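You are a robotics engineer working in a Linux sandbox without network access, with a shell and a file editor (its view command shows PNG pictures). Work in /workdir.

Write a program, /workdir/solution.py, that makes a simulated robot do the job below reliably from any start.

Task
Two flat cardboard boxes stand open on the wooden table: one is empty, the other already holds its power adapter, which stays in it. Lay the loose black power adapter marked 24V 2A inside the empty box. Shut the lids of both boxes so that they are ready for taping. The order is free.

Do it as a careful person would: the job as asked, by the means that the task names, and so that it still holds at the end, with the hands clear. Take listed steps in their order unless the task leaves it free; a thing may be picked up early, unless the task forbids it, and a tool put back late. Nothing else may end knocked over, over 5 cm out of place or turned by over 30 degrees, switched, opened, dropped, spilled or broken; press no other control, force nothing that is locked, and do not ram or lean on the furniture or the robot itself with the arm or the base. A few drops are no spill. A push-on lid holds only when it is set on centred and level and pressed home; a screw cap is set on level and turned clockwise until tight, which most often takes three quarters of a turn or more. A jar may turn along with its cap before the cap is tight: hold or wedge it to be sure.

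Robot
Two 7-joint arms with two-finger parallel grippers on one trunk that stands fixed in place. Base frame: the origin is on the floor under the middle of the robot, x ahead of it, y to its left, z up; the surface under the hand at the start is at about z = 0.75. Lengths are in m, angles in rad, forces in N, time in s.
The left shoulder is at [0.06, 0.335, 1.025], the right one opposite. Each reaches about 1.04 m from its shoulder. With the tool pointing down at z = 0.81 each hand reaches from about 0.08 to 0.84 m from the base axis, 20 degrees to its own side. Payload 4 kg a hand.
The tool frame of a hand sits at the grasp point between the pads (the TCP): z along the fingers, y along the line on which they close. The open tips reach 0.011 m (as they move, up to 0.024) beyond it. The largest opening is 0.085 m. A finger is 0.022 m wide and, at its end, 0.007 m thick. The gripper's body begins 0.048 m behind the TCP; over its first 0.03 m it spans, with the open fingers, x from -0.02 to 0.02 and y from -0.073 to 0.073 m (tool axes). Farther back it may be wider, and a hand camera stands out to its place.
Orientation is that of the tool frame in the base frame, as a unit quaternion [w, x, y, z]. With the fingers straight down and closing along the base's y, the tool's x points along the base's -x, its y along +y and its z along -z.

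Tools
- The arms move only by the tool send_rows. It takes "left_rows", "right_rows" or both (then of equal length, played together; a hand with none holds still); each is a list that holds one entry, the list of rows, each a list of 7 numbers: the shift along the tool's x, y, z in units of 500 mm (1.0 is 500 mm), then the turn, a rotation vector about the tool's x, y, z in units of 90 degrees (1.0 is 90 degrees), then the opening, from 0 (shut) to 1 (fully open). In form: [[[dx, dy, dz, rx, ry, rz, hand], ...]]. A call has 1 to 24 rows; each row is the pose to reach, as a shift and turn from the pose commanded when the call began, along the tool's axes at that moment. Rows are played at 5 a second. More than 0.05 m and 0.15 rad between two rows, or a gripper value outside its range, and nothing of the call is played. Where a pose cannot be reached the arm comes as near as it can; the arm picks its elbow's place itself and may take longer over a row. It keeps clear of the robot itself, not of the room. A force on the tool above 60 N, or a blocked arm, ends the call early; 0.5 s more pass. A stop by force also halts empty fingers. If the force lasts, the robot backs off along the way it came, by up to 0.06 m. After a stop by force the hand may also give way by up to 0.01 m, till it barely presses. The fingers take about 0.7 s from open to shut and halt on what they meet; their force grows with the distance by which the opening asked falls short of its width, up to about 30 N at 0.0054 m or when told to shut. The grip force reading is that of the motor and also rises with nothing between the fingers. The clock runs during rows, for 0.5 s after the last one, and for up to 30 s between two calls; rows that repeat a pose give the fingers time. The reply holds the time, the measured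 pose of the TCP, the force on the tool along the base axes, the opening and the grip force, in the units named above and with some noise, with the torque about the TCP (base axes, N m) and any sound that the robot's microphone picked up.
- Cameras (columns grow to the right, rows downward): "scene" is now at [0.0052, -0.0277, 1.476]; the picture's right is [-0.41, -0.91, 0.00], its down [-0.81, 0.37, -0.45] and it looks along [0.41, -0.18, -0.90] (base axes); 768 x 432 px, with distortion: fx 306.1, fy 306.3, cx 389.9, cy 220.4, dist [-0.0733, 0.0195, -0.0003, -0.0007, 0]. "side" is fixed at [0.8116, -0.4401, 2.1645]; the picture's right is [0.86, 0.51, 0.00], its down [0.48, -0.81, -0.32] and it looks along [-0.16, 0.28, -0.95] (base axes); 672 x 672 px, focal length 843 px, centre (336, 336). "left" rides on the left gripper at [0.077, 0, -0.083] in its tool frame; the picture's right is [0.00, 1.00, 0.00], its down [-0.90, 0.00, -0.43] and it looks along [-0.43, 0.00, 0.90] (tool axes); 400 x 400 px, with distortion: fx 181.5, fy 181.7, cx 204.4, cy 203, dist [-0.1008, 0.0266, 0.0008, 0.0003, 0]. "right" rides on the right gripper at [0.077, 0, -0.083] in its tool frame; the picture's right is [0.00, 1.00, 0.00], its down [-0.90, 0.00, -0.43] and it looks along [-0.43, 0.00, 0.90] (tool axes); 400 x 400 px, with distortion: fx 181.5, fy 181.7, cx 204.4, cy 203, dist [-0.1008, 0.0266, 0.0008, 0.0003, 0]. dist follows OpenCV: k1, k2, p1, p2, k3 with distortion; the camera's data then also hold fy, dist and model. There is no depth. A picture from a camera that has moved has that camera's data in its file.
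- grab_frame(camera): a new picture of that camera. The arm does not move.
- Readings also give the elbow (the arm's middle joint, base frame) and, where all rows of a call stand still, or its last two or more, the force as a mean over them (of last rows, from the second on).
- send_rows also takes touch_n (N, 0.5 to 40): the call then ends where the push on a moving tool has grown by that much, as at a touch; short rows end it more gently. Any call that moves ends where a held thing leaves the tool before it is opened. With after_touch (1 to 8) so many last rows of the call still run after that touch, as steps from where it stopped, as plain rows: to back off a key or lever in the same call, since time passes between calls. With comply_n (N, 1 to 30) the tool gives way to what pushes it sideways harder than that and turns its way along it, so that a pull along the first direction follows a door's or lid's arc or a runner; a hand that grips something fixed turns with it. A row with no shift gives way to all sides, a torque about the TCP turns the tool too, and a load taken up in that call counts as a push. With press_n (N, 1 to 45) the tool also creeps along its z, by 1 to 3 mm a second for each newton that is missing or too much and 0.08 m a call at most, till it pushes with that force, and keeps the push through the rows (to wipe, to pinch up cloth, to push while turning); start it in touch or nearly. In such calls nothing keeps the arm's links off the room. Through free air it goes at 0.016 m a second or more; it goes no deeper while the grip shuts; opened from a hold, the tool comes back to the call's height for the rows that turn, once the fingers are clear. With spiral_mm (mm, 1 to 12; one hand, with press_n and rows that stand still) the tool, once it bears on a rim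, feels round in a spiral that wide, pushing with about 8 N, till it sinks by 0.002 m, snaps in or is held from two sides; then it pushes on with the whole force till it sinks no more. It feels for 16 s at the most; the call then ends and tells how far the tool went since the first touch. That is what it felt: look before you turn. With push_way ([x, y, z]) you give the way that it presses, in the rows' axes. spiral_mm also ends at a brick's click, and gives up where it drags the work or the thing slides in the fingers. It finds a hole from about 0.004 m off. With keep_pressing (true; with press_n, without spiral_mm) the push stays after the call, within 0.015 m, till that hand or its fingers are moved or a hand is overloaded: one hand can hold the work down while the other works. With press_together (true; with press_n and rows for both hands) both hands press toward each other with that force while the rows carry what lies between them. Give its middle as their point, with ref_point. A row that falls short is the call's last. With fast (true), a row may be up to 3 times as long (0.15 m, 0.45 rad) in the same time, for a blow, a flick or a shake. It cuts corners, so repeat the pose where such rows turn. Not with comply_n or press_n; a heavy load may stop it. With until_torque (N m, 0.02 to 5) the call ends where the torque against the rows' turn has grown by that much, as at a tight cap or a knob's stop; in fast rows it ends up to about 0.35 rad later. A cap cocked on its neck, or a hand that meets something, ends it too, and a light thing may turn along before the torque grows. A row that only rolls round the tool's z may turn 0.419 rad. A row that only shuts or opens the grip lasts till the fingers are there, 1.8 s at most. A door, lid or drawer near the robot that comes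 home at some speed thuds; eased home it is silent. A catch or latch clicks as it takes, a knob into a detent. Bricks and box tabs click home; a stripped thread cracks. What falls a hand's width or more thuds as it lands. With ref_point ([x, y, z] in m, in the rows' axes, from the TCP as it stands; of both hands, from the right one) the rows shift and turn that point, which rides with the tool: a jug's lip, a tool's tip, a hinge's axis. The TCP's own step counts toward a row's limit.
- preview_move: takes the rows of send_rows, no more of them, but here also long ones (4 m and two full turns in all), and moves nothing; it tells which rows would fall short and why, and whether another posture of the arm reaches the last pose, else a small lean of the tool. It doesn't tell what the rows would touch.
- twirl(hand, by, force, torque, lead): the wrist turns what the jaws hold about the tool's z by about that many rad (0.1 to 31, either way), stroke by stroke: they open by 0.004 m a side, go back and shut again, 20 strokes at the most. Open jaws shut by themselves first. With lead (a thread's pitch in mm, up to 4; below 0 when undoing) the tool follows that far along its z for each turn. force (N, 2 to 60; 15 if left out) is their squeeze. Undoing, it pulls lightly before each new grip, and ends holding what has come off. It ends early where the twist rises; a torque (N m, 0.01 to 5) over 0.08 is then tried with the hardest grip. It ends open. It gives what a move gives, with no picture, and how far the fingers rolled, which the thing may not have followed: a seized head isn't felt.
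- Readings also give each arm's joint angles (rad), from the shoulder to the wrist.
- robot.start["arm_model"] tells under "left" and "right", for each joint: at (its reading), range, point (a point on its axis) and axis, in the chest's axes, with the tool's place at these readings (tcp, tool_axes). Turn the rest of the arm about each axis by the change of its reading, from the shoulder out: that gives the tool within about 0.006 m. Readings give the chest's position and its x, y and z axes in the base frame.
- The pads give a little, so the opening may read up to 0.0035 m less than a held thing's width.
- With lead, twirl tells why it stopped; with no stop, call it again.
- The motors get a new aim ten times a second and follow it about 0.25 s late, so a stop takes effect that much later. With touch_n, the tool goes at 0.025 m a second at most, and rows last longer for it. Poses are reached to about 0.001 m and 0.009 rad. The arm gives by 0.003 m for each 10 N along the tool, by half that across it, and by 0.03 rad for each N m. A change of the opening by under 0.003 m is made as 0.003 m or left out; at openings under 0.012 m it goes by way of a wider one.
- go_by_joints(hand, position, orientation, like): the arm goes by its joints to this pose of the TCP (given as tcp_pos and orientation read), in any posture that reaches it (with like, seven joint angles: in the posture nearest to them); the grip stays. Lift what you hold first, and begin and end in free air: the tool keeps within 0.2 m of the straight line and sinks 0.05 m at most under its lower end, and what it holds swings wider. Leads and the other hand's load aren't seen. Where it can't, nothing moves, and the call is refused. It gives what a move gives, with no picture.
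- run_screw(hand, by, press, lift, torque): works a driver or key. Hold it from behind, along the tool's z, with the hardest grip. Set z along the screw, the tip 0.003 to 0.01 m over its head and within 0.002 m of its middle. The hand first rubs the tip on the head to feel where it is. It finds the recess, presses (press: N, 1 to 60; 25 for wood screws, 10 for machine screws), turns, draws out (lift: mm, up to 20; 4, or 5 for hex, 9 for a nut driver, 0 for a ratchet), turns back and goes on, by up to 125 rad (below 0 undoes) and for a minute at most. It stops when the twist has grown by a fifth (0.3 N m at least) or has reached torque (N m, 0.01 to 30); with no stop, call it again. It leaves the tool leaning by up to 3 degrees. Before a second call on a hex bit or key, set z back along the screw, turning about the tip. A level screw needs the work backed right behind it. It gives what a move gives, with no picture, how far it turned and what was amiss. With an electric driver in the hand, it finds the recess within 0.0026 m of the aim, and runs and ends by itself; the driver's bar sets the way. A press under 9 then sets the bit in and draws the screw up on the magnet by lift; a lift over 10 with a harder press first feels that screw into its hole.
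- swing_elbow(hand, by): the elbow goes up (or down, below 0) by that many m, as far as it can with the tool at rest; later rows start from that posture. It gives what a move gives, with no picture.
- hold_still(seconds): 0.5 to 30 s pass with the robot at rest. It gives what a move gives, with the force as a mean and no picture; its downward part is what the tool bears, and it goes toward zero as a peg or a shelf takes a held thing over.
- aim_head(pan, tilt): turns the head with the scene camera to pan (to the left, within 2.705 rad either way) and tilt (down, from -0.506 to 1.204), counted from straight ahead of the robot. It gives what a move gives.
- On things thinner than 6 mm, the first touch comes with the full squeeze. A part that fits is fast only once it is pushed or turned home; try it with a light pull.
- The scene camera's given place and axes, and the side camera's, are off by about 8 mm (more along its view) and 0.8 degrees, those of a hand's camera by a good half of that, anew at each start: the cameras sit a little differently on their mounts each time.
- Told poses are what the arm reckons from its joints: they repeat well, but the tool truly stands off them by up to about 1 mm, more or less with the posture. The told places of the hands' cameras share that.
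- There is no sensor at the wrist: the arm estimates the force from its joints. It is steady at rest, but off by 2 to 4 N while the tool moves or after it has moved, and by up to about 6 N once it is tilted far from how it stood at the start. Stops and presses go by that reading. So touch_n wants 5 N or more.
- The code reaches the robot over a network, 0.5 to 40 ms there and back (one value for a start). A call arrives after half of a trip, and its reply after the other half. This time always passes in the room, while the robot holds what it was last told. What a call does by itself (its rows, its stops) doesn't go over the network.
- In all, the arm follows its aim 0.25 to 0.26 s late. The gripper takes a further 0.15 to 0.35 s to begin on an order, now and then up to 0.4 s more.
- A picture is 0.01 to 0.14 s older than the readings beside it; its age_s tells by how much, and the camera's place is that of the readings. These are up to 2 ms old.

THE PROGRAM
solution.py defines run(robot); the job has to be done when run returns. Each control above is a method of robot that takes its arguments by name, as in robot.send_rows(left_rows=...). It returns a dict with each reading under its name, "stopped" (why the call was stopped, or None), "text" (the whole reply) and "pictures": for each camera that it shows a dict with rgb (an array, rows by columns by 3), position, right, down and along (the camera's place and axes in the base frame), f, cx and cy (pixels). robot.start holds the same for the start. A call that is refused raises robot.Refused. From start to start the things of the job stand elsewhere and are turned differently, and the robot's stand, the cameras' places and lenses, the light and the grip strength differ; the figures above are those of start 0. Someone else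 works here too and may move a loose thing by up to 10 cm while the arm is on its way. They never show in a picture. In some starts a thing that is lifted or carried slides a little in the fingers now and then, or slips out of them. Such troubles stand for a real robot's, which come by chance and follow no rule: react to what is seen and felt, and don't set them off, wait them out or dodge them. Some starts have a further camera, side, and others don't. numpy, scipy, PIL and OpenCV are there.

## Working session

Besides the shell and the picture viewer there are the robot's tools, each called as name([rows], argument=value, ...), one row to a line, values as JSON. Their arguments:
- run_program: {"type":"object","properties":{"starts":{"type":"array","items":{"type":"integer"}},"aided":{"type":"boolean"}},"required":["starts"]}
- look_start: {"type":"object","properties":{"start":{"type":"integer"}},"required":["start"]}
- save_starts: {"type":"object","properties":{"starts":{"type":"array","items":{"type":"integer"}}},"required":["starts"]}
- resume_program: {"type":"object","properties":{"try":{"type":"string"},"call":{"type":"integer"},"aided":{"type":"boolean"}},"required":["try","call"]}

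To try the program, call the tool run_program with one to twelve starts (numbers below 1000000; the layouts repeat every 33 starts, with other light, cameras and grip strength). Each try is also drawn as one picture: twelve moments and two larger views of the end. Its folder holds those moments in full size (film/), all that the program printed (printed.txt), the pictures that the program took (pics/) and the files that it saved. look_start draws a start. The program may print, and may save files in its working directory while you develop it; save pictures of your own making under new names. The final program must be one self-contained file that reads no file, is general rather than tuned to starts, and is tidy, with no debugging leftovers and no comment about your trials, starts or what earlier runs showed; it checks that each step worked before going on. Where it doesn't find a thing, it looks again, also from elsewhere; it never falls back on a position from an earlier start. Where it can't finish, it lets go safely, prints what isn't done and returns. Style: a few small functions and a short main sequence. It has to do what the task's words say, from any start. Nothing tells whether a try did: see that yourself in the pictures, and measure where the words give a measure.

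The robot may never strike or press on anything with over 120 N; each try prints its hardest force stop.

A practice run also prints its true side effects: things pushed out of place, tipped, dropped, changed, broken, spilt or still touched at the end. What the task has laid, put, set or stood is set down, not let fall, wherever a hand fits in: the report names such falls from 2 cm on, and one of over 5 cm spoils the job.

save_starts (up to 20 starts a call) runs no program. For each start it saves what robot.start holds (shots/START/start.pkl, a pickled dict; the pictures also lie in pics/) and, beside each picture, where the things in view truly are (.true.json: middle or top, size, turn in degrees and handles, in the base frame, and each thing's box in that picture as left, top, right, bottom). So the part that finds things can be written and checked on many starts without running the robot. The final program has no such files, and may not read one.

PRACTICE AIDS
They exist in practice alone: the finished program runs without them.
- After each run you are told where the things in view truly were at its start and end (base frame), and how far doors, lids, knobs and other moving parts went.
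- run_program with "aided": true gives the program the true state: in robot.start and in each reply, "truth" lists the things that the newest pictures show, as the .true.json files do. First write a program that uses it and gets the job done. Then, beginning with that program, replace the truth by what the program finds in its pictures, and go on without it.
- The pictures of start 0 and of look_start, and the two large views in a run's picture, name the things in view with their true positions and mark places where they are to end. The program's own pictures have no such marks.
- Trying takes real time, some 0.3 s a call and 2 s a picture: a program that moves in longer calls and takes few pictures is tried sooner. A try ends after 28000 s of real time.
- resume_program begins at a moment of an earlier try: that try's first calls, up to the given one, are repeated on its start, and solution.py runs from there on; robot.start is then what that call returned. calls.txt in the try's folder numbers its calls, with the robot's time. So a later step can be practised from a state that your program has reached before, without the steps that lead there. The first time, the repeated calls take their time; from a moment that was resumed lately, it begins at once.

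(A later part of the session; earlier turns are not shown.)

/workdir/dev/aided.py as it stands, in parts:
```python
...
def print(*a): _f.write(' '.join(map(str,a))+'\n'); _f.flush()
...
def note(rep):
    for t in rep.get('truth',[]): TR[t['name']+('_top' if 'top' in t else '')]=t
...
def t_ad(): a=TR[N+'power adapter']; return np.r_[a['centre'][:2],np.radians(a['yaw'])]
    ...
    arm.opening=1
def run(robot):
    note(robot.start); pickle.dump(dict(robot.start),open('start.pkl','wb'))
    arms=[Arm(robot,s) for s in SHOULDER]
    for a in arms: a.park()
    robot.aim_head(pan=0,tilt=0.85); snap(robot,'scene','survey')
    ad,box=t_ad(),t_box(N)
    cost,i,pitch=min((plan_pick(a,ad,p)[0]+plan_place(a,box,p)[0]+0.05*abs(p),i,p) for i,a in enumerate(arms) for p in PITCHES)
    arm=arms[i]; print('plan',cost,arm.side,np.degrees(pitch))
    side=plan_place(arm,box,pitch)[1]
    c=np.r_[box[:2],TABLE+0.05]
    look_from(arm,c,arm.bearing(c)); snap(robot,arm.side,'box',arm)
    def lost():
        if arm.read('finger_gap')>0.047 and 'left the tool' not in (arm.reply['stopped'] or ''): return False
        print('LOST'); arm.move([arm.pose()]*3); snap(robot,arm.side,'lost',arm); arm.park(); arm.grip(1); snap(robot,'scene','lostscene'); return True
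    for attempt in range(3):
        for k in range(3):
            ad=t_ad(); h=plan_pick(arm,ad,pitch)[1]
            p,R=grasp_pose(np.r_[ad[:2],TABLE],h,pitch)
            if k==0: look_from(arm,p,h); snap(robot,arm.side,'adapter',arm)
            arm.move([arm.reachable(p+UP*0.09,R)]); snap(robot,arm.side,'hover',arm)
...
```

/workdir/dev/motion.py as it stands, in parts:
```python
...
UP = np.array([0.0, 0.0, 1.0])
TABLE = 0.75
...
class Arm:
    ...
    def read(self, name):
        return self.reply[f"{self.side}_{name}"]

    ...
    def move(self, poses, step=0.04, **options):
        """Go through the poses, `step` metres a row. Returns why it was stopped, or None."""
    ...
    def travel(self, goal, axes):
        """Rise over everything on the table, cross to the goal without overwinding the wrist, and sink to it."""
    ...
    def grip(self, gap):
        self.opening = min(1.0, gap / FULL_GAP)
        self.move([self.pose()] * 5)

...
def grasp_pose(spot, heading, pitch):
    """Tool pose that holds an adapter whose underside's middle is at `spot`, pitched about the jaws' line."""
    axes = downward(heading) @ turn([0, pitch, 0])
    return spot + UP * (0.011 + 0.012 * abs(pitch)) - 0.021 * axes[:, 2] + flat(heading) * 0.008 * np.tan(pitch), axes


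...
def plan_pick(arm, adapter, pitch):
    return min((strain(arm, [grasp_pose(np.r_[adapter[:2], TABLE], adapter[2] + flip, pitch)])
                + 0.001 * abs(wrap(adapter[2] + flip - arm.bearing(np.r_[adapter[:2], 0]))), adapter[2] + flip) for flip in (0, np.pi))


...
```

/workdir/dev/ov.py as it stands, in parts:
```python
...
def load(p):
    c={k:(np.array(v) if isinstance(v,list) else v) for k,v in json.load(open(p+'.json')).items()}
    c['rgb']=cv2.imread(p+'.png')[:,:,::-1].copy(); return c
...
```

run_program(starts=[8,0,1,2,3,5,7,11,14,15,16,19], aided=true)

```text
start 8: the program ran to its end; ended at 131 s after 74 calls; force stops 0; side effects: none; picture: runs/006_start8/film.png
truly, at the start (base frame, m): twenty-four volt two amp power adapter middle [0.611, -0.274, 0.765], turned 155.0 degrees; twenty-four volt two amp adapter box top [0.694, -0.007, 0.753], turned 174.0 degrees; twenty-four volt two amp adapter box lid middle [0.634, -0.001, 0.857], turned to 95.0 degrees (shut 0.0, open 170.0); gashed adapter box lid middle [0.883, 0.185, 0.857], turned to 95.0 degrees (shut 0.0, open 170.0); twenty-four volt two amp adapter box middle [0.694, -0.007, 0.774], turned 174.0 degrees; packing tape roll middle [0.549, 0.461, 0.81], turned -89.0 degrees
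truly, at the end (base frame, m): twenty-four volt two amp power adapter middle [0.699, -0.009, 0.768], turned -96.0 degrees; twenty-four volt two amp adapter box top [0.694, -0.007, 0.753], turned 174.0 degrees; twenty-four volt two amp adapter box lid middle [0.698, -0.007, 0.798], turned to -0.0 degrees (shut 0.0, open 170.0); gashed adapter box lid middle [0.886, 0.249, 0.798], turned to -0.0 degrees (shut 0.0, open 170.0); packing tape roll middle [0.549, 0.461, 0.81], turned -89.0 degrees
truly, parts that move: twenty-four volt two amp adapter box lid turns from 0 (shut) to 170 (open) degrees: 95 at the start, -0 to 95 on the way, -0 at the end; gashed adapter box lid turns from 0 (shut) to 170 (open) degrees: 95 at the start, -0 to 95 on the way, -0 at the end; flat adapter box lid turns from 0 (shut) to 170 (open) degrees: -0 at the start, -0 to -0 on the way, -0 at the end; long box lid turns from 0 (shut) to 170 (open) degrees: -0 at the start, -0 to -0 on the way, -0 at the end; small carton back long flap turns from 0 (shut) to 170 (open) degrees: 0 at the start, 0 to 0 on the way, 0 at the end; small flat box lid turns from 0 (shut) to 170 (open) degrees: -0 at the start, -0 to -0 on the way, -0 at the end; small carton front long flap turns from 0 (shut) to 170 (open) degrees: -0 at the start, -0 to -0 on the way, -0 at the end

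start 0: the program ran to its end; ended at 89 s after 47 calls; force stops 0; side effects: none; picture: runs/006_start0/film.png
truly, at the start (base frame, m): twenty-four volt two amp power adapter middle [0.583, -0.389, 0.765], turned 65.0 degrees; twenty-four volt two amp adapter box top [0.464, -0.025, 0.753], turned -70.0 degrees; twenty-four volt two amp adapter box lid middle [0.485, -0.082, 0.857], turned to 95.0 degrees (shut 0.0, open 170.0); gashed adapter box lid middle [0.883, 0.085, 0.857], turned to 95.0 degrees (shut 0.0, open 170.0); packing tape roll middle [0.55, 0.361, 0.81], turned -89.0 degrees; twenty-four volt two amp adapter box middle [0.464, -0.025, 0.774], turned -70.0 degrees
truly, at the end (base frame, m): twenty-four volt two amp power adapter middle [0.461, -0.02, 0.768], turned 21.0 degrees; twenty-four volt two amp adapter box top [0.464, -0.025, 0.753], turned -70.0 degrees; twenty-four volt two amp adapter box lid middle [0.463, -0.021, 0.798], turned to -0.0 degrees (shut 0.0, open 170.0); gashed adapter box lid middle [0.886, 0.149, 0.798], turned to -0.0 degrees (shut 0.0, open 170.0); packing tape roll middle [0.55, 0.361, 0.81], turned -89.0 degrees; free end of the full spare tape roll middle [0.374, 0.789, 0.984], turned to 0.0 degrees (shut -10.0, open 178.0)
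truly, parts that move: twenty-four volt two amp adapter box lid turns from 0 (shut) to 170 (open) degrees: 95 at the start, -0 to 95 on the way, -0 at the end; gashed adapter box lid turns from 0 (shut) to 170 (open) degrees: 95 at the start, -0 to 95 on the way, -0 at the end; free end of the full spare tape roll turns from -10 (shut) to 178 (open) degrees: 0 at the start, 0 to 0 on the way, 0 at the end; flat adapter box lid turns from 0 (shut) to 170 (open) degrees: -0 at the start, -0 to -0 on the way, -0 at the end; long box lid turns from 0 (shut) to 170 (open) degrees: -0 at the start, -0 to -0 on the way, -0 at the end; small carton back long flap turns from 0 (shut) to 170 (open) degrees: 0 at the start, 0 to 0 on the way, 0 at the end; small flat box lid turns from 0 (shut) to 170 (open) degrees: -0 at the start, -0 to -0 on the way, -0 at the end; small carton front long flap turns from 0 (shut) to 170 (open) degrees: -0 at the start, -0 to -0 on the way, -0 at the end

start 1: the program ran to its end; ended at 92 s after 47 calls; force stops 0; side effects: none; picture: runs/006_start1/film.png
truly, at the start (base frame, m): twenty-four volt two amp power adapter middle [0.595, -0.331, 0.765], turned 54.0 degrees; twenty-four volt two amp adapter box top [0.645, 0.004, 0.753], turned 57.0 degrees; twenty-four volt two amp adapter box lid middle [0.678, 0.054, 0.857], turned to 95.0 degrees (shut 0.0, open 170.0); gashed adapter box lid middle [0.933, 0.085, 0.857], turned to 95.0 degrees (shut 0.0, open 170.0); packing tape roll middle [0.6, 0.361, 0.81], turned -89.0 degrees; twenty-four volt two amp adapter box middle [0.645, 0.004, 0.774], turned 57.0 degrees
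truly, at the end (base frame, m): twenty-four volt two amp power adapter middle [0.643, 0.0, 0.768], turned -33.0 degrees; twenty-four volt two amp adapter box top [0.645, 0.004, 0.753], turned 57.0 degrees; twenty-four volt two amp adapter box lid middle [0.643, 0.001, 0.798], turned to -0.0 degrees (shut 0.0, open 170.0); gashed adapter box lid middle [0.936, 0.149, 0.798], turned to -0.0 degrees (shut 0.0, open 170.0); packing tape roll middle [0.6, 0.361, 0.81], turned -89.0 degrees; free end of the full spare tape roll middle [0.424, 0.789, 0.984], turned to 0.0 degrees (shut -10.0, open 178.0)
truly, parts that move: twenty-four volt two amp adapter box lid turns from 0 (shut) to 170 (open) degrees: 95 at the start, -0 to 95 on the way, -0 at the end; gashed adapter box lid turns from 0 (shut) to 170 (open) degrees: 95 at the start, -0 to 95 on the way, -0 at the end; free end of the full spare tape roll turns from -10 (shut) to 178 (open) degrees: 0 at the start, 0 to 0 on the way, 0 at the end; flat adapter box lid turns from 0 (shut) to 170 (open) degrees: -0 at the start, -0 to -0 on the way, -0 at the end; long box lid turns from 0 (shut) to 170 (open) degrees: -0 at the start, -0 to -0 on the way, -0 at the end; small flat box lid turns from 0 (shut) to 170 (open) degrees: -0 at the start, -0 to -0 on the way, -0 at the end; small carton back long flap turns from 0 (shut) to 170 (open) degrees: 0 at the start, 0 to 0 on the way, 0 at the end; small carton front long flap turns from 0 (shut) to 170 (open) degrees: -0 at the start, -0 to -0 on the way, -0 at the end

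start 2: the program ran to its end; ended at 100 s after 48 calls; force stops 0; side effects: none; picture: runs/006_start2/film.png
truly, at the start (base frame, m): twenty-four volt two amp power adapter middle [0.712, -0.207, 0.765], turned -76.0 degrees; twenty-four volt two amp adapter box top [0.524, 0.1, 0.753], turned -143.0 degrees; twenty-four volt two amp adapter box lid middle [0.476, 0.064, 0.857], turned to 95.0 degrees (shut 0.0, open 170.0); gashed adapter box lid middle [0.883, 0.085, 0.857], turned to 95.0 degrees (shut 0.0, open 170.0); packing tape roll middle [0.55, 0.361, 0.81], turned -89.0 degrees; twenty-four volt two amp adapter box middle [0.524, 0.1, 0.774], turned -143.0 degrees
truly, at the end (base frame, m): twenty-four volt two amp power adapter middle [0.526, 0.104, 0.768], turned 127.0 degrees; twenty-four volt two amp adapter box top [0.524, 0.1, 0.753], turned -143.0 degrees; twenty-four volt two amp adapter box lid middle [0.527, 0.102, 0.798], turned to -0.0 degrees (shut 0.0, open 170.0); gashed adapter box lid middle [0.886, 0.149, 0.798], turned to -0.0 degrees (shut 0.0, open 170.0); packing tape roll middle [0.55, 0.361, 0.81], turned -89.0 degrees
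truly, parts that move: twenty-four volt two amp adapter box lid turns from 0 (shut) to 170 (open) degrees: 95 at the start, -0 to 95 on the way, -0 at the end; gashed adapter box lid turns from 0 (shut) to 170 (open) degrees: 95 at the start, -0 to 95 on the way, -0 at the end; flat adapter box lid turns from 0 (shut) to 170 (open) degrees: -0 at the start, -0 to -0 on the way, -0 at the end; long box lid turns from 0 (shut) to 170 (open) degrees: -0 at the start, -0 to -0 on the way, -0 at the end; small carton back long flap turns from 0 (shut) to 170 (open) degrees: 0 at the start, 0 to 0 on the way, 0 at the end; small flat box lid turns from 0 (shut) to 170 (open) degrees: -0 at the start, -0 to -0 on the way, -0 at the end; small carton front long flap turns from 0 (shut) to 170 (open) degrees: -0 at the start, -0 to -0 on the way, -0 at the end

start 3: the program ran to its end; ended at 94 s after 47 calls; force stops 0; side effects: none; picture: runs/006_start3/film.png
truly, at the start (base frame, m): twenty-four volt two amp power adapter middle [0.682, -0.132, 0.765], turned 42.0 degrees; twenty-four volt two amp adapter box top [0.623, 0.161, 0.753], turned 7.0 degrees; twenty-four volt two amp adapter box lid middle [0.683, 0.169, 0.857], turned to 95.0 degrees (shut 0.0, open 170.0); gashed adapter box lid middle [0.933, 0.085, 0.857], turned to 95.0 degrees (shut 0.0, open 170.0); packing tape roll middle [0.599, 0.361, 0.81], turned -89.0 degrees; twenty-four volt two amp adapter box middle [0.623, 0.161, 0.774], turned 7.0 degrees
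truly, at the end (base frame, m): twenty-four volt two amp power adapter middle [0.619, 0.16, 0.768], turned 97.0 degrees; twenty-four volt two amp adapter box top [0.623, 0.161, 0.753], turned 7.0 degrees; twenty-four volt two amp adapter box lid middle [0.619, 0.16, 0.798], turned to -0.0 degrees (shut 0.0, open 170.0); gashed adapter box lid middle [0.936, 0.149, 0.798], turned to -0.0 degrees (shut 0.0, open 170.0); packing tape roll middle [0.599, 0.361, 0.81], turned -89.0 degrees; free end of the full spare tape roll middle [0.424, 0.79, 0.984], turned to 0.0 degrees (shut -10.0, open 178.0)
truly, parts that move: twenty-four volt two amp adapter box lid turns from 0 (shut) to 170 (open) degrees: 95 at the start, -0 to 95 on the way, -0 at the end; gashed adapter box lid turns from 0 (shut) to 170 (open) degrees: 95 at the start, -0 to 95 on the way, -0 at the end; free end of the full spare tape roll turns from -10 (shut) to 178 (open) degrees: 0 at the start, 0 to 0 on the way, 0 at the end; flat adapter box lid turns from 0 (shut) to 170 (open) degrees: -0 at the start, -0 to -0 on the way, -0 at the end; long box lid turns from 0 (shut) to 170 (open) degrees: -0 at the start, -0 to -0 on the way, -0 at the end; small flat box lid turns from 0 (shut) to 170 (open) degrees: -0 at the start, -0 to -0 on the way, -0 at the end; small carton back long flap turns from 0 (shut) to 170 (open) degrees: 0 at the start, 0 to 0 on the way, 0 at the end; small carton front long flap turns from 0 (shut) to 170 (open) degrees: -0 at the start, -0 to -0 on the way, -0 at the end

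start 5: the program ran to its end; ended at 88 s after 47 calls; force stops 0; side effects: none; picture: runs/006_start5/film.png
truly, at the start (base frame, m): twenty-four volt two amp power adapter middle [0.455, -0.204, 0.765], turned -151.0 degrees; twenty-four volt two amp adapter box top [0.49, -0.007, 0.753], turned 164.0 degrees; twenty-four volt two amp adapter box lid middle [0.432, 0.01, 0.857], turned to 95.0 degrees (shut 0.0, open 170.0); gashed adapter box lid middle [0.883, 0.035, 0.857], turned to 95.0 degrees (shut 0.0, open 170.0); packing tape roll middle [0.549, 0.311, 0.81], turned -89.0 degrees; twenty-four volt two amp adapter box middle [0.49, -0.007, 0.774], turned 164.0 degrees
truly, at the end (base frame, m): twenty-four volt two amp power adapter middle [0.495, -0.009, 0.768], turned -106.0 degrees; twenty-four volt two amp adapter box top [0.49, -0.007, 0.753], turned 164.0 degrees; twenty-four volt two amp adapter box lid middle [0.494, -0.008, 0.798], turned to -0.0 degrees (shut 0.0, open 170.0); gashed adapter box lid middle [0.886, 0.099, 0.798], turned to -0.0 degrees (shut 0.0, open 170.0); free end of the full spare tape roll middle [0.374, 0.74, 0.984], turned to 0.0 degrees (shut -10.0, open 178.0); packing tape roll middle [0.549, 0.311, 0.81], turned -89.0 degrees; full spare tape roll middle [0.36, 0.8, 0.984], turned -90.0 degrees
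truly, parts that move: twenty-four volt two amp adapter box lid turns from 0 (shut) to 170 (open) degrees: 95 at the start, -0 to 95 on the way, -0 at the end; gashed adapter box lid turns from 0 (shut) to 170 (open) degrees: 95 at the start, -0 to 95 on the way, -0 at the end; free end of the full spare tape roll turns from -10 (shut) to 178 (open) degrees: 0 at the start, 0 to 0 on the way, 0 at the end; flat adapter box lid turns from 0 (shut) to 170 (open) degrees: -0 at the start, -0 to -0 on the way, -0 at the end; long box lid turns from 0 (shut) to 170 (open) degrees: -0 at the start, -0 to -0 on the way, -0 at the end; small carton back long flap turns from 0 (shut) to 170 (open) degrees: 0 at the start, 0 to 0 on the way, 0 at the end; small flat box lid turns from 0 (shut) to 170 (open) degrees: -0 at the start, -0 to -0 on the way, -0 at the end; small carton front long flap turns from 0 (shut) to 170 (open) degrees: -0 at the start, -0 to -0 on the way, -0 at the end

start 7: the program ran to its end; ended at 90 s after 47 calls; force stops 0; side effects: none; picture: runs/006_start7/film.png
truly, at the start (base frame, m): twenty-four volt two amp power adapter middle [0.681, -0.117, 0.765], turned 49.0 degrees; twenty-four volt two amp adapter box top [0.617, 0.147, 0.753], turned -29.0 degrees; twenty-four volt two amp adapter box lid middle [0.67, 0.118, 0.857], turned to 95.0 degrees (shut 0.0, open 170.0); gashed adapter box lid middle [0.883, 0.135, 0.857], turned to 95.0 degrees (shut 0.0, open 170.0); twenty-four volt two amp adapter box middle [0.617, 0.147, 0.774], turned -29.0 degrees; packing tape roll middle [0.55, 0.411, 0.81], turned -89.0 degrees
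truly, at the end (base frame, m): twenty-four volt two amp power adapter middle [0.614, 0.149, 0.768], turned 62.0 degrees; twenty-four volt two amp adapter box top [0.617, 0.147, 0.753], turned -29.0 degrees; twenty-four volt two amp adapter box lid middle [0.614, 0.149, 0.798], turned to -0.0 degrees (shut 0.0, open 170.0); gashed adapter box lid middle [0.886, 0.199, 0.798], turned to -0.0 degrees (shut 0.0, open 170.0); packing tape roll middle [0.55, 0.411, 0.81], turned -89.0 degrees
truly, parts that move: twenty-four volt two amp adapter box lid turns from 0 (shut) to 170 (open) degrees: 95 at the start, -0 to 95 on the way, -0 at the end; gashed adapter box lid turns from 0 (shut) to 170 (open) degrees: 95 at the start, -0 to 95 on the way, -0 at the end; flat adapter box lid turns from 0 (shut) to 170 (open) degrees: -0 at the start, -0 to -0 on the way, -0 at the end; long box lid turns from 0 (shut) to 170 (open) degrees: -0 at the start, -0 to -0 on the way, -0 at the end; small carton back long flap turns from 0 (shut) to 170 (open) degrees: 0 at the start, 0 to 0 on the way, 0 at the end; small flat box lid turns from 0 (shut) to 170 (open) degrees: -0 at the start, -0 to -0 on the way, -0 at the end; small carton front long flap turns from 0 (shut) to 170 (open) degrees: -0 at the start, -0 to -0 on the way, -0 at the end

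start 11: the program ran to its end; ended at 93 s after 47 calls; force stops 0; side effects: none; picture: runs/006_start11/film.png
truly, at the start (base frame, m): twenty-four volt two amp power adapter middle [0.644, -0.345, 0.765], turned 14.0 degrees; twenty-four volt two amp adapter box top [0.592, 0.189, 0.753], turned 105.0 degrees; twenty-four volt two amp adapter box lid middle [0.576, 0.247, 0.857], turned to 95.0 degrees (shut 0.0, open 170.0); gashed adapter box lid middle [0.883, 0.085, 0.857], turned to 95.0 degrees (shut 0.0, open 170.0); packing tape roll middle [0.55, 0.361, 0.81], turned -89.0 degrees; twenty-four volt two amp adapter box middle [0.592, 0.189, 0.774], turned 105.0 degrees
truly, at the end (base frame, m): twenty-four volt two amp power adapter middle [0.592, 0.186, 0.768], turned 15.0 degrees; twenty-four volt two amp adapter box top [0.592, 0.189, 0.753], turned 105.0 degrees; twenty-four volt two amp adapter box lid middle [0.593, 0.185, 0.798], turned to -0.0 degrees (shut 0.0, open 170.0); gashed adapter box lid middle [0.886, 0.149, 0.798], turned to -0.0 degrees (shut 0.0, open 170.0); packing tape roll middle [0.55, 0.361, 0.81], turned -89.0 degrees
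truly, parts that move: twenty-four volt two amp adapter box lid turns from 0 (shut) to 170 (open) degrees: 95 at the start, -0 to 95 on the way, -0 at the end; gashed adapter box lid turns from 0 (shut) to 170 (open) degrees: 95 at the start, -0 to 95 on the way, -0 at the end; free end of the full spare tape roll turns from -10 (shut) to 178 (open) degrees: 0 at the start, 0 to 0 on the way, 0 at the end; flat adapter box lid turns from 0 (shut) to 170 (open) degrees: -0 at the start, -0 to -0 on the way, -0 at the end; long box lid turns from 0 (shut) to 170 (open) degrees: -0 at the start, -0 to -0 on the way, -0 at the end; small flat box lid turns from 0 (shut) to 170 (open) degrees: -0 at the start, -0 to -0 on the way, -0 at the end; small carton back long flap turns from 0 (shut) to 170 (open) degrees: 0 at the start, 0 to 0 on the way, 0 at the end; small carton front long flap turns from 0 (shut) to 170 (open) degrees: -0 at the start, -0 to -0 on the way, -0 at the end

start 14: the program ran to its end; ended at 83 s after 46 calls; force stops 0; side effects: none; picture: runs/006_start14/film.png
truly, at the start (base frame, m): twenty-four volt two amp power adapter middle [0.755, 0.004, 0.765], turned 129.0 degrees; twenty-four volt two amp adapter box top [0.555, 0.246, 0.753], turned 96.0 degrees; twenty-four volt two amp adapter box lid middle [0.549, 0.306, 0.857], turned to 95.0 degrees (shut 0.0, open 170.0); gashed adapter box lid middle [0.883, 0.135, 0.857], turned to 95.0 degrees (shut 0.0, open 170.0); packing tape roll middle [0.55, 0.411, 0.81], turned -89.0 degrees; twenty-four volt two amp adapter box middle [0.555, 0.246, 0.774], turned 96.0 degrees
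truly, at the end (base frame, m): twenty-four volt two amp power adapter middle [0.556, 0.241, 0.768], turned -175.0 degrees; twenty-four volt two amp adapter box top [0.555, 0.246, 0.753], turned 96.0 degrees; twenty-four volt two amp adapter box lid middle [0.556, 0.242, 0.798], turned to -0.0 degrees (shut 0.0, open 170.0); gashed adapter box lid middle [0.886, 0.199, 0.798], turned to -0.0 degrees (shut 0.0, open 170.0); packing tape roll middle [0.55, 0.411, 0.81], turned -89.0 degrees
truly, parts that move: twenty-four volt two amp adapter box lid turns from 0 (shut) to 170 (open) degrees: 95 at the start, -0 to 95 on the way, -0 at the end; gashed adapter box lid turns from 0 (shut) to 170 (open) degrees: 95 at the start, -0 to 95 on the way, -0 at the end; flat adapter box lid turns from 0 (shut) to 170 (open) degrees: -0 at the start, -0 to -0 on the way, -0 at the end; long box lid turns from 0 (shut) to 170 (open) degrees: -0 at the start, -0 to -0 on the way, -0 at the end; small flat box lid turns from 0 (shut) to 170 (open) degrees: -0 at the start, -0 to -0 on the way, -0 at the end; small carton back long flap turns from 0 (shut) to 170 (open) degrees: 0 at the start, 0 to 0 on the way, 0 at the end; small carton front long flap turns from 0 (shut) to 170 (open) degrees: -0 at the start, -0 to -0 on the way, -0 at the end

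start 15: the program ran to its end; ended at 90 s after 47 calls; force stops 0; side effects: none; picture: runs/006_start15/film.png
truly, at the start (base frame, m): twenty-four volt two amp power adapter middle [0.478, -0.303, 0.765], turned 3.0 degrees; twenty-four volt two amp adapter box top [0.652, 0.12, 0.753], turned 96.0 degrees; twenty-four volt two amp adapter box lid middle [0.646, 0.18, 0.857], turned to 95.0 degrees (shut 0.0, open 170.0); gashed adapter box lid middle [0.883, 0.085, 0.857], turned to 95.0 degrees (shut 0.0, open 170.0); packing tape roll middle [0.55, 0.361, 0.81], turned -89.0 degrees; twenty-four volt two amp adapter box middle [0.652, 0.12, 0.774], turned 96.0 degrees
truly, at the end (base frame, m): twenty-four volt two amp power adapter middle [0.651, 0.116, 0.768], turned 6.0 degrees; twenty-four volt two amp adapter box top [0.652, 0.12, 0.753], turned 96.0 degrees; twenty-four volt two amp adapter box lid middle [0.653, 0.116, 0.798], turned to -0.0 degrees (shut 0.0, open 170.0); gashed adapter box lid middle [0.886, 0.149, 0.798], turned to -0.0 degrees (shut 0.0, open 170.0); packing tape roll middle [0.55, 0.361, 0.81], turned -89.0 degrees; free end of the full spare tape roll middle [0.374, 0.789, 0.984], turned to 0.0 degrees (shut -10.0, open 178.0)
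truly, parts that move: twenty-four volt two amp adapter box lid turns from 0 (shut) to 170 (open) degrees: 95 at the start, -0 to 95 on the way, -0 at the end; gashed adapter box lid turns from 0 (shut) to 170 (open) degrees: 95 at the start, -0 to 95 on the way, -0 at the end; free end of the full spare tape roll turns from -10 (shut) to 178 (open) degrees: 0 at the start, 0 to 0 on the way, 0 at the end; flat adapter box lid turns from 0 (shut) to 170 (open) degrees: -0 at the start, -0 to -0 on the way, -0 at the end; long box lid turns from 0 (shut) to 170 (open) degrees: -0 at the start, -0 to -0 on the way, -0 at the end; small flat box lid turns from 0 (shut) to 170 (open) degrees: -0 at the start, -0 to -0 on the way, -0 at the end; small carton back long flap turns from 0 (shut) to 170 (open) degrees: 0 at the start, 0 to 0 on the way, 0 at the end; small carton front long flap turns from 0 (shut) to 170 (open) degrees: -0 at the start, -0 to -0 on the way, -0 at the end

start 16: the program ran to its end; ended at 84 s after 46 calls; force stops 0; side effects: none; picture: runs/006_start16/film.png
truly, at the start (base frame, m): twenty-four volt two amp power adapter middle [0.58, -0.071, 0.765], turned 78.0 degrees; twenty-four volt two amp adapter box top [0.737, 0.051, 0.753], turned -97.0 degrees; twenty-four volt two amp adapter box lid middle [0.729, -0.009, 0.857], turned to 95.0 degrees (shut 0.0, open 170.0); gashed adapter box lid middle [0.883, 0.135, 0.857], turned to 95.0 degrees (shut 0.0, open 170.0); packing tape roll middle [0.55, 0.411, 0.81], turned -89.0 degrees
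truly, at the end (base frame, m): twenty-four volt two amp power adapter middle [0.739, 0.055, 0.768], turned 173.0 degrees; twenty-four volt two amp adapter box top [0.737, 0.051, 0.753], turned -97.0 degrees; twenty-four volt two amp adapter box lid middle [0.738, 0.055, 0.798], turned to -0.0 degrees (shut 0.0, open 170.0); gashed adapter box lid middle [0.886, 0.199, 0.798], turned to -0.0 degrees (shut 0.0, open 170.0); packing tape roll middle [0.55, 0.411, 0.81], turned -89.0 degrees
truly, parts that move: twenty-four volt two amp adapter box lid turns from 0 (shut) to 170 (open) degrees: 95 at the start, -0 to 95 on the way, -0 at the end; gashed adapter box lid turns from 0 (shut) to 170 (open) degrees: 95 at the start, -0 to 95 on the way, -0 at the end; flat adapter box lid turns from 0 (shut) to 170 (open) degrees: -0 at the start, -0 to -0 on the way, -0 at the end; long box lid turns from 0 (shut) to 170 (open) degrees: -0 at the start, -0 to -0 on the way, -0 at the end; small carton back long flap turns from 0 (shut) to 170 (open) degrees: 0 at the start, 0 to 0 on the way, 0 at the end; small flat box lid turns from 0 (shut) to 170 (open) degrees: -0 at the start, -0 to -0 on the way, -0 at the end; small carton front long flap turns from 0 (shut) to 170 (open) degrees: -0 at the start, -0 to -0 on the way, -0 at the end

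start 19: the program ran to its end; ended at 83 s after 46 calls; force stops 0; side effects: none; picture: runs/006_start19/film.png
truly, at the start (base frame, m): twenty-four volt two amp power adapter middle [0.629, -0.169, 0.765], turned -163.0 degrees; twenty-four volt two amp adapter box top [0.632, 0.151, 0.753], turned -123.0 degrees; twenty-four volt two amp adapter box lid middle [0.599, 0.1, 0.857], turned to 95.0 degrees (shut 0.0, open 170.0); gashed adapter box lid middle [0.933, 0.135, 0.857], turned to 95.0 degrees (shut 0.0, open 170.0); packing tape roll middle [0.599, 0.411, 0.81], turned -89.0 degrees; twenty-four volt two amp adapter box middle [0.632, 0.151, 0.774], turned -123.0 degrees
truly, at the end (base frame, m): twenty-four volt two amp power adapter middle [0.634, 0.155, 0.768], turned 148.0 degrees; twenty-four volt two amp adapter box top [0.632, 0.151, 0.753], turned -123.0 degrees; twenty-four volt two amp adapter box lid middle [0.634, 0.154, 0.798], turned to -0.0 degrees (shut 0.0, open 170.0); gashed adapter box lid middle [0.936, 0.199, 0.798], turned to -0.0 degrees (shut 0.0, open 170.0); packing tape roll middle [0.599, 0.411, 0.81], turned -89.0 degrees
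truly, parts that move: twenty-four volt two amp adapter box lid turns from 0 (shut) to 170 (open) degrees: 95 at the start, -0 to 95 on the way, -0 at the end; gashed adapter box lid turns from 0 (shut) to 170 (open) degrees: 95 at the start, -0 to 95 on the way, -0 at the end; flat adapter box lid turns from 0 (shut) to 170 (open) degrees: -0 at the start, -0 to -0 on the way, -0 at the end; long box lid turns from 0 (shut) to 170 (open) degrees: -0 at the start, -0 to -0 on the way, -0 at the end; small flat box lid turns from 0 (shut) to 170 (open) degrees: -0 at the start, -0 to -0 on the way, -0 at the end; small carton back long flap turns from 0 (shut) to 170 (open) degrees: 0 at the start, 0 to 0 on the way, 0 at the end; small carton front long flap turns from 0 (shut) to 170 (open) degrees: -0 at the start, -0 to -0 on the way, -0 at the end
```

```bash
cd /workdir; for d in runs/006_*; do echo $d; grep -E "plan|^tip" $d/log.txt | cut -c1-70; grep -B3 -A2 -E "LOST|MOVED" $d/log.txt | cut -c1-230; done
```

```text
runs/006_start0
plan 0.0015361845441094664 right 0.0
tip [0.45061837 0.01133362 0.79940038] low 0.7993354368126873
tip [0.86220504 0.1830325  0.80238591] low 0.7987775068056828
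runs/006_start1
plan 0.0020395122347488985 right 0.0
tip [ 0.62407822 -0.02949847  0.79850086] low 0.7984037497950549
tip [0.9139732  0.18348233 0.804131  ] low 0.7988109315976288
runs/006_start11
plan 0.009502670571773382 right 10.0
tip [0.60227833 0.15200016 0.79870096] low 0.7985959741475159
tip [0.86181332 0.18414184 0.80088209] low 0.7974064605428689
runs/006_start14
plan 0.01739646480011501 left 10.0
tip [0.55999231 0.20660039 0.79920038] low 0.7991278085112558
tip [0.86141776 0.23432896 0.80224019] low 0.7989662936526335
runs/006_start15
plan 0.009305736913856333 right 10.0
tip [0.65625406 0.08144102 0.7997001 ] low 0.7996655279593116
tip [0.86081123 0.18375774 0.80288059] low 0.7994109821840838
runs/006_start16
plan 0.010110568444202425 left 10.0
tip [0.74284817 0.08962891 0.79852161] low 0.7980303215221785
tip [0.86118941 0.23373763 0.80084239] low 0.797631482389679
runs/006_start19
plan 0.018734388389525656 left 20.0
tip [0.65309404 0.18278081 0.79960019] low 0.7995514915973947
tip [0.9121046  0.2347767  0.80411901] low 0.7992444695530447
runs/006_start2
plan 0.02043375288836115 right 20.0
tip [0.5545 0.1231 0.7995] low 0.7995
tip [0.8621316  0.18262174 0.80272554] low 0.7992024894266342
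runs/006_start3
plan 0.010110755303870272 right 0.0
tip [0.58544281 0.15518112 0.79970043] low 0.7996294711739093
tip [0.91347141 0.18391478 0.80488582] low 0.7996354413491568
runs/006_start5
plan 0.0008223879820860414 right 0.0
tip [ 0.52757212 -0.01852049  0.79950024] low 0.799448339106888
tip [0.86271658 0.13418379 0.80315976] low 0.7991441477467708
runs/006_start7
plan 0.009602873645796062 right 10.0
tip [0.58298648 0.16433634 0.79940024] low 0.7993440813507753
tip [0.86140855 0.23381343 0.8022412 ] low 0.7989828621678349
runs/006_start8
plan 0.027721232316510212 right 29.999999999999996
tip [ 0.73434519 -0.01053148  0.80043877] low 0.7991940940388196
tip [0.89124553 0.28412176 0.80294016] low 0.7988107899595238
  t29.7 r [ 0.606 -0.271  0.785] err 0mm 0d elb 1.32 q7 -1.3 F[-1.8, -0.3, -0.8] gap 0.0521 | ad [0.611, -0.274, 0.766] 155.0 0 box [0.694, -0.007, 0.753] 174.0 lids 95.0 95.0  
  t30.9 r [ 0.606 -0.272  0.836] err 1mm 0d elb 1.36 q7 -1.2 F[-1.0, 0.0, -2.8] gap 0.0521 | ad [0.611, -0.274, 0.817] 155.0 0 box [0.694, -0.007, 0.753] 174.0 lids 95.0 95.0  
  t32.5 r [ 0.607 -0.27   0.973] err 167mm 111d elb 1.41 q7 -1.0 F[-1.3, 0.9, -0.1] gap 0.0 | ad [0.605, -0.261, 0.765] 146.0 0 box [0.694, -0.007, 0.753] 174.0 lids 95.0 95.0  stopped in row 5 (right hand): the held thing left th
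LOST
  t33.7 r [ 0.607 -0.27   0.973] err 0mm 0d elb 1.41 q7 -1.0 F[-1.5, 0.9, 0.2] gap 0.0 | ad [0.605, -0.261, 0.765] 146.0 0 box [0.694, -0.007, 0.753] 174.0 lids 95.0 95.0  
  t36.7 r [ 0.34  -0.386  1.145] err 0mm 0d elb 1.44 q7 0.0 F[-0.4, 0.5, -1.1] gap 0.0 | ad [0.605, -0.261, 0.765] 146.0 0 box [0.694, -0.007, 0.753] 174.0 lids 95.0 95.0  
--
  t45.8 r [ 0.6   -0.258  0.785] err 1mm 0d elb 1.31 q7 -1.3 F[-0.1, 1.7, -0.3] gap 0.0847 | ad [0.605, -0.261, 0.765] 146.0 0 box [0.694, -0.007, 0.753] 174.0 lids 95.0 95.0  
  t48.0 r [ 0.6   -0.257  0.785] err 0mm 0d elb 1.31 q7 -1.3 F[0.0, 1.6, 0.2] gap 0.0521 | ad [0.605, -0.261, 0.766] 146.0 0 box [0.694, -0.007, 0.753] 174.0 lids 95.0 95.0  
  t49.3 r [ 0.6   -0.258  0.836] err 0mm 0d elb 1.35 q7 -1.3 F[-1.6, 0.6, 0.3] gap 0.0338 | ad [0.605, -0.261, 0.765] 146.0 0 box [0.694, -0.007, 0.753] 174.0 lids 95.0 95.0  stopped in row 3 (right hand): the held thing left the 
LOST
  t50.5 r [ 0.6   -0.257  0.836] err 0mm 0d elb 1.35 q7 -1.3 F[-1.4, 0.3, 0.6] gap 0.0 | ad [0.605, -0.261, 0.765] 146.0 0 box [0.694, -0.007, 0.753] 174.0 lids 95.0 95.0  
  t54.1 r [ 0.34  -0.386  1.146] err 1mm 0d elb 1.44 q7 -0.0 F[-1.7, -0.4, -0.5] gap 0.0 | ad [0.605, -0.261, 0.765] 146.0 0 box [0.694, -0.007, 0.753] 174.0 lids 95.0 95.0  
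```

```bash
cd /workdir; cat > /tmp/t.py <<'E'
import pickle,glob,numpy as np
for d in sorted(glob.glob('runs/00[56]_*')):
    o=[]
    for s in pickle.load(open(d+'/shots.pkl','rb')):
        if s['tag'] in('down','loaded','entry'):
            a=s['truth']['twenty-four volt two amp power adapter'];p,R=s['pose']
            o.append(f"{s['tag']} {((np.array(a['centre'])-p)@R*1e3).round()} t{a['tilt']}")
    print(d[5:],*o)
E
python3 /tmp/t.py; grep -h "stopped" runs/006_*/log.txt | grep "gap 0.05" | cut -c1-175
python3 - <<'E'
s=open('/workdir/dev/aided.py').read()
s=s[:s.index('def run(robot)')]+'''
def run(robot):
    note(robot.start); arm=Arm(robot,'right')
    for pitch,deeper in ((0,0.007),(0.52,0.008),(0,0),(0.52,0),(0,0.007),(0.52,0.008),(0.52,0)):
        ad=t_ad(); h=plan_pick(arm,ad,pitch)[1]
        p,R=grasp_pose(np.r_[ad[:2],TABLE-deeper],h,pitch)
        print('TRY',pitch,deeper)
        arm.travel(p,R); arm.grip(0); print('force',arm.read('gripper_force'))
        if arm.move([(p+UP*0.05,R)],step=0.02) or arm.move([(p+UP*0.15,R)]) or arm.move([(p+UP*0.15+[-.1,.1,0],R),(p+UP*0.15,R)]):
            print('LOST'); arm.grip(1); continue
        arm.move([(p+UP*0.02,R)]); arm.move([(p+UP*0.001,R)],step=0.005,touch_n=7); arm.grip(1)
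'''
open('/workdir/solution.py','w').write(open('/workdir/dev/motion.py').read()+s)
E
```

```text
005_start12 down [-0. -0. 17.] t0 loaded [ 1.  0. 16.] t0 entry [ 1. -0. 16.] t11
005_start18 down [-2. -0. 20.] t0 loaded [-2. -0. 20.] t20 entry [-4.  0. 26.] t11
005_start8 down [-6.  1. 21.] t0 loaded [-152.  -57.  254.] t0 entry [-285.  -54.  -37.] t0
006_start0 down [ 1.  0. 16.] t0 loaded [ 0. -1. 16.] t0 entry [-0. -1. 16.] t11
006_start1 down [ 1.  0. 18.] t0 loaded [ 1.  0. 17.] t0 entry [ 1. -0. 18.] t11
006_start11 down [-1.  1. 18.] t0 loaded [-1. -1. 18.] t10 entry [-2. -1. 22.] t11
006_start14 down [-1. -1. 18.] t0 loaded [-0. -0. 18.] t11 entry [ 0.  1. 18.] t11
006_start15 down [-1. -1. 19.] t0 loaded [-1. -1. 18.] t10 entry [-1. -1. 19.] t11
006_start16 down [-1. -1. 18.] t0 loaded [-2. -0. 26.] t9 entry [-2. -0. 27.] t11
006_start19 down [-3.  1. 19.] t0 loaded [-3.  1. 20.] t20 entry [-4.  0. 19.] t11
006_start2 down [-3.  0. 19.] t0 loaded [-2.  0. 20.] t20 entry [-1.  0. 19.] t11
006_start3 down [-0.  0. 16.] t0 loaded [ 0. -0. 16.] t4 entry [-0. -0. 21.] t11
006_start5 down [-1. -0. 17.] t0 loaded [-1.  0. 17.] t0 entry [-1. -0. 17.] t11
006_start7 down [-1.  0. 18.] t0 loaded [-1. -0. 18.] t9 entry [-1.  0. 18.] t11
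006_start8 down [-5.  0. 21.] t0 down [-5.  0. 20.] t0 down [-6. -1. 20.] t0 loaded [-5. -0. 19.] t30 entry [-9. -2. 25.] t11
  t43.5 l [0.736 0.057 0.798] err 8mm 0d elb 1.18 q7 -0.6 F[0.7, 0.9, 1.4] gap 0.0521 | ad [0.739, 0.054, 0.772] 173.0 6 box [0.737, 0.051, 0.753] -97.0 lids 95.0 95.0  stoppe
  t81.1 r [ 0.7   -0.014  0.796] err 5mm 0d elb 1.19 q7 1.4 F[-1.7, -0.2, -1.5] gap 0.0521 | ad [0.697, -0.009, 0.771] -96.0 6 box [0.694, -0.007, 0.753] 174.0 lids 95.0 95.0 
```

run_program(starts=[8,18], aided=true)

```text
start 8: the program ran to its end; ended at 101 s after 47 calls; force stops 0; side effects: none; picture: runs/007_start8/film.png
truly, at the start (base frame, m): twenty-four volt two amp power adapter middle [0.611, -0.274, 0.765], turned 155.0 degrees; twenty-four volt two amp adapter box top [0.694, -0.007, 0.753], turned 174.0 degrees; twenty-four volt two amp adapter box lid middle [0.634, -0.001, 0.857], turned to 95.0 degrees (shut 0.0, open 170.0); gashed adapter box lid middle [0.883, 0.185, 0.857], turned to 95.0 degrees (shut 0.0, open 170.0); twenty-four volt two amp adapter box middle [0.694, -0.007, 0.774], turned 174.0 degrees; packing tape roll middle [0.549, 0.461, 0.81], turned -89.0 degrees
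truly, at the end (base frame, m): twenty-four volt two amp power adapter middle [0.591, -0.255, 0.765], turned 156.0 degrees; twenty-four volt two amp adapter box top [0.694, -0.007, 0.753], turned 174.0 degrees; twenty-four volt two amp adapter box lid middle [0.634, -0.001, 0.857], turned to 95.0 degrees (shut 0.0, open 170.0); gashed adapter box lid middle [0.883, 0.185, 0.857], turned to 95.0 degrees (shut 0.0, open 170.0); twenty-four volt two amp adapter box middle [0.694, -0.007, 0.774], turned 174.0 degrees; packing tape roll middle [0.549, 0.461, 0.81], turned -89.0 degrees
truly, parts that move: twenty-four volt two amp adapter box lid turns from 0 (shut) to 170 (open) degrees: 95 at the start, 95 to 95 on the way, 95 at the end; gashed adapter box lid turns from 0 (shut) to 170 (open) degrees: 95 at the start, 95 to 95 on the way, 95 at the end

start 18: the program crashed; ended at 19 s after 9 calls; force stops 0; side effects: none; picture: runs/007_start18/film.png
truly, at the start (base frame, m): twenty-four volt two amp power adapter middle [0.838, -0.163, 0.765], turned 179.0 degrees; twenty-four volt two amp adapter box top [0.566, 0.073, 0.753], turned -58.0 degrees; twenty-four volt two amp adapter box lid middle [0.598, 0.022, 0.857], turned to 95.0 degrees (shut 0.0, open 170.0); gashed adapter box lid middle [0.933, 0.035, 0.857], turned to 95.0 degrees (shut 0.0, open 170.0); packing tape roll middle [0.6, 0.311, 0.81], turned -89.0 degrees; twenty-four volt two amp adapter box middle [0.566, 0.073, 0.774], turned -58.0 degrees
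truly, at the end (base frame, m): twenty-four volt two amp power adapter middle [0.838, -0.163, 0.765], turned 179.0 degrees; twenty-four volt two amp adapter box top [0.566, 0.073, 0.753], turned -58.0 degrees; twenty-four volt two amp adapter box lid middle [0.598, 0.022, 0.857], turned to 95.0 degrees (shut 0.0, open 170.0); gashed adapter box lid middle [0.933, 0.035, 0.857], turned to 95.0 degrees (shut 0.0, open 170.0); twelve volt four amp power adapter middle [0.939, 0.093, 0.768], turned 1.0 degrees; gashed adapter box middle [0.936, 0.095, 0.774], turned -92.0 degrees; packing tape roll middle [0.6, 0.311, 0.81], turned -89.0 degrees; twenty-four volt two amp adapter box middle [0.566, 0.073, 0.774], turned -58.0 degrees; flat adapter box lid middle [0.937, 0.216, 0.798], turned to -0.0 degrees (shut 0.0, open 170.0); flat adapter box middle [0.937, 0.212, 0.774], turned -92.0 degrees
truly, parts that move: twenty-four volt two amp adapter box lid turns from 0 (shut) to 170 (open) degrees: 95 at the start, 95 to 95 on the way, 95 at the end; gashed adapter box lid turns from 0 (shut) to 170 (open) degrees: 95 at the start, 95 to 95 on the way, 95 at the end; flat adapter box lid turns from 0 (shut) to 170 (open) degrees: -0 at the start, -0 to -0 on the way, -0 at the end
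Traceback (most recent call last):
  File "solution.py", line 200, in run
    arm.move([(p+UP*0.02,R)]); arm.move([(p+UP*0.001,R)],step=0.005,touch_n=7); arm.grip(1)
                               ~~~~~~~~^^^^^^^^^^^^^^^^^^^^^^^^^^^^^^^^^^^^^^^
  File "solution.py", line 91, in move
    self.reply = self.robot.send_rows(**{f"{self.side}_rows": [rows]}, **options)
                 ~~~~~~~~~~~~~~~~~~~~^^^^^^^^^^^^^^^^^^^^^^^^^^^^^^^^^^^^^^^^^^^^
Refused: row 1 steps farther than a row can; nothing moved
```

```bash
cd /workdir; for d in runs/007_*; do echo $d; python3 - $d <<'E'
import re,sys,numpy as np
o=''
for l in open(sys.argv[1]+'/log.txt'):
    m=re.search(r' r \[(.*?)\] .*F\[(.*?)\] gap (\S+) \| ad \[(.*?)\] (\S+) (\S+)',l)
    if not m: o+=('\n' if 'TRY' in l else ' ')+l.strip(); continue
    p=np.array(m[1].split(),float);a=np.array(m[4].split(','),float)
    if float(m[3])<.06: o+=f" | z{p[2]} {((a-p)*1e3).round().astype(int)} t{m[6]}"
print(o)
E
done
```

```text
runs/007_start18

TRY 0 0.007 | z0.914 [   1    1 -149] t0 force 27.0 | z0.91 [   3    1 -145] t0 | z0.91 [   3    1 -145] t0 | z0.914 [  29  -25 -149] t0 | z0.903 [  29  -21 -138] t0 | z0.893 [  29  -19 -128] t0
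runs/007_start8

TRY 0 0.007 | z0.775 [ 1  0 -9] t0 force 24.5 | z0.824 [ 0  0 -9] t0 | z0.925 [ 0  0 -9] t0 | z0.925 [  0   0 -10] t0 | z0.796 [  1   0 -10] t0 | z0.775 [ 0  0 -9] t0
TRY 0.52 0.008 | z0.777 [  6  -3 -11] t0 force 24.8 | z0.827 [  4  -8 -62] t0 LOST
TRY 0 0 | z0.782 [  0   0 -17] t0 force 25.0 | z0.833 [ -1  -1 -68] t0 LOST
TRY 0.52 0 | z0.785 [  5  -3 -19] t0 force 24.4 | z0.836 [  6  -3 -20] t0 | z0.935 [  5  -3 -20] t0 | z0.935 [  6  -3 -27] t2 | z0.806 [  5  -3 -28] t2 | z0.792 [  6  -3 -26] t0
TRY 0 0.007 | z0.776 [  0   0 -10] t0 force 25.0 | z0.824 [  0   0 -11] t1 | z0.925 [  0   0 -11] t0 | z0.924 [  0   0 -13] t0 | z0.795 [  0  -1 -13] t0 | z0.779 [  0   0 -14] t0
TRY 0.52 0.008 | z0.775 [ 5 -2 -9] t0 force 24.7 | z0.827 [ 6 -3 -9] t0 | z0.928 [ 5 -3 -9] t0 | z0.928 [ -17   23 -163] t0 LOST
TRY 0.52 0 | z0.786 [  6  -3 -20] t0 force 24.8 | z0.836 [  5  -2 -21] t0 | z0.936 [  6  -2 -25] t1 | z0.935 [  6  -3 -25] t1 | z0.805 [  6  -3 -25] t1 | z0.791 [  5  -3 -25] t0
```

```bash
cd /workdir; cat > /tmp/t.py <<'E'
import pickle,glob,numpy as np,cv2
rows=[]
for n,tag in ((3,'open g'),(15,'box'),(19,'hover'),(7,'open g')):
    S=pickle.load(open(f'runs/006_start{n}/shots.pkl','rb'))
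    r=[]
    for t in('survey',tag):
        rgb=[s for s in S if s['tag']==t][0]['pic']['rgb']
        rgb=cv2.resize(rgb[50:270,220:560],None,fx=1.5,fy=1.5) if t=='survey' else rgb[:330,60:340]
        f=cv2.GaussianBlur(rgb.astype(np.float32),(0,0),0.8)+4
        y=np.log(f[...,0]/f[...,2])
        r+=[rgb[:,:,::-1],cv2.applyColorMap(np.clip((y+.7)/2.8*255,0,255).astype(np.uint8),cv2.COLORMAP_TURBO)]
    rows.append(np.hstack(r))
cv2.imwrite('/tmp/a.png',np.vstack(rows))
E
python3 /tmp/t.py
```

```text
(no output)
```

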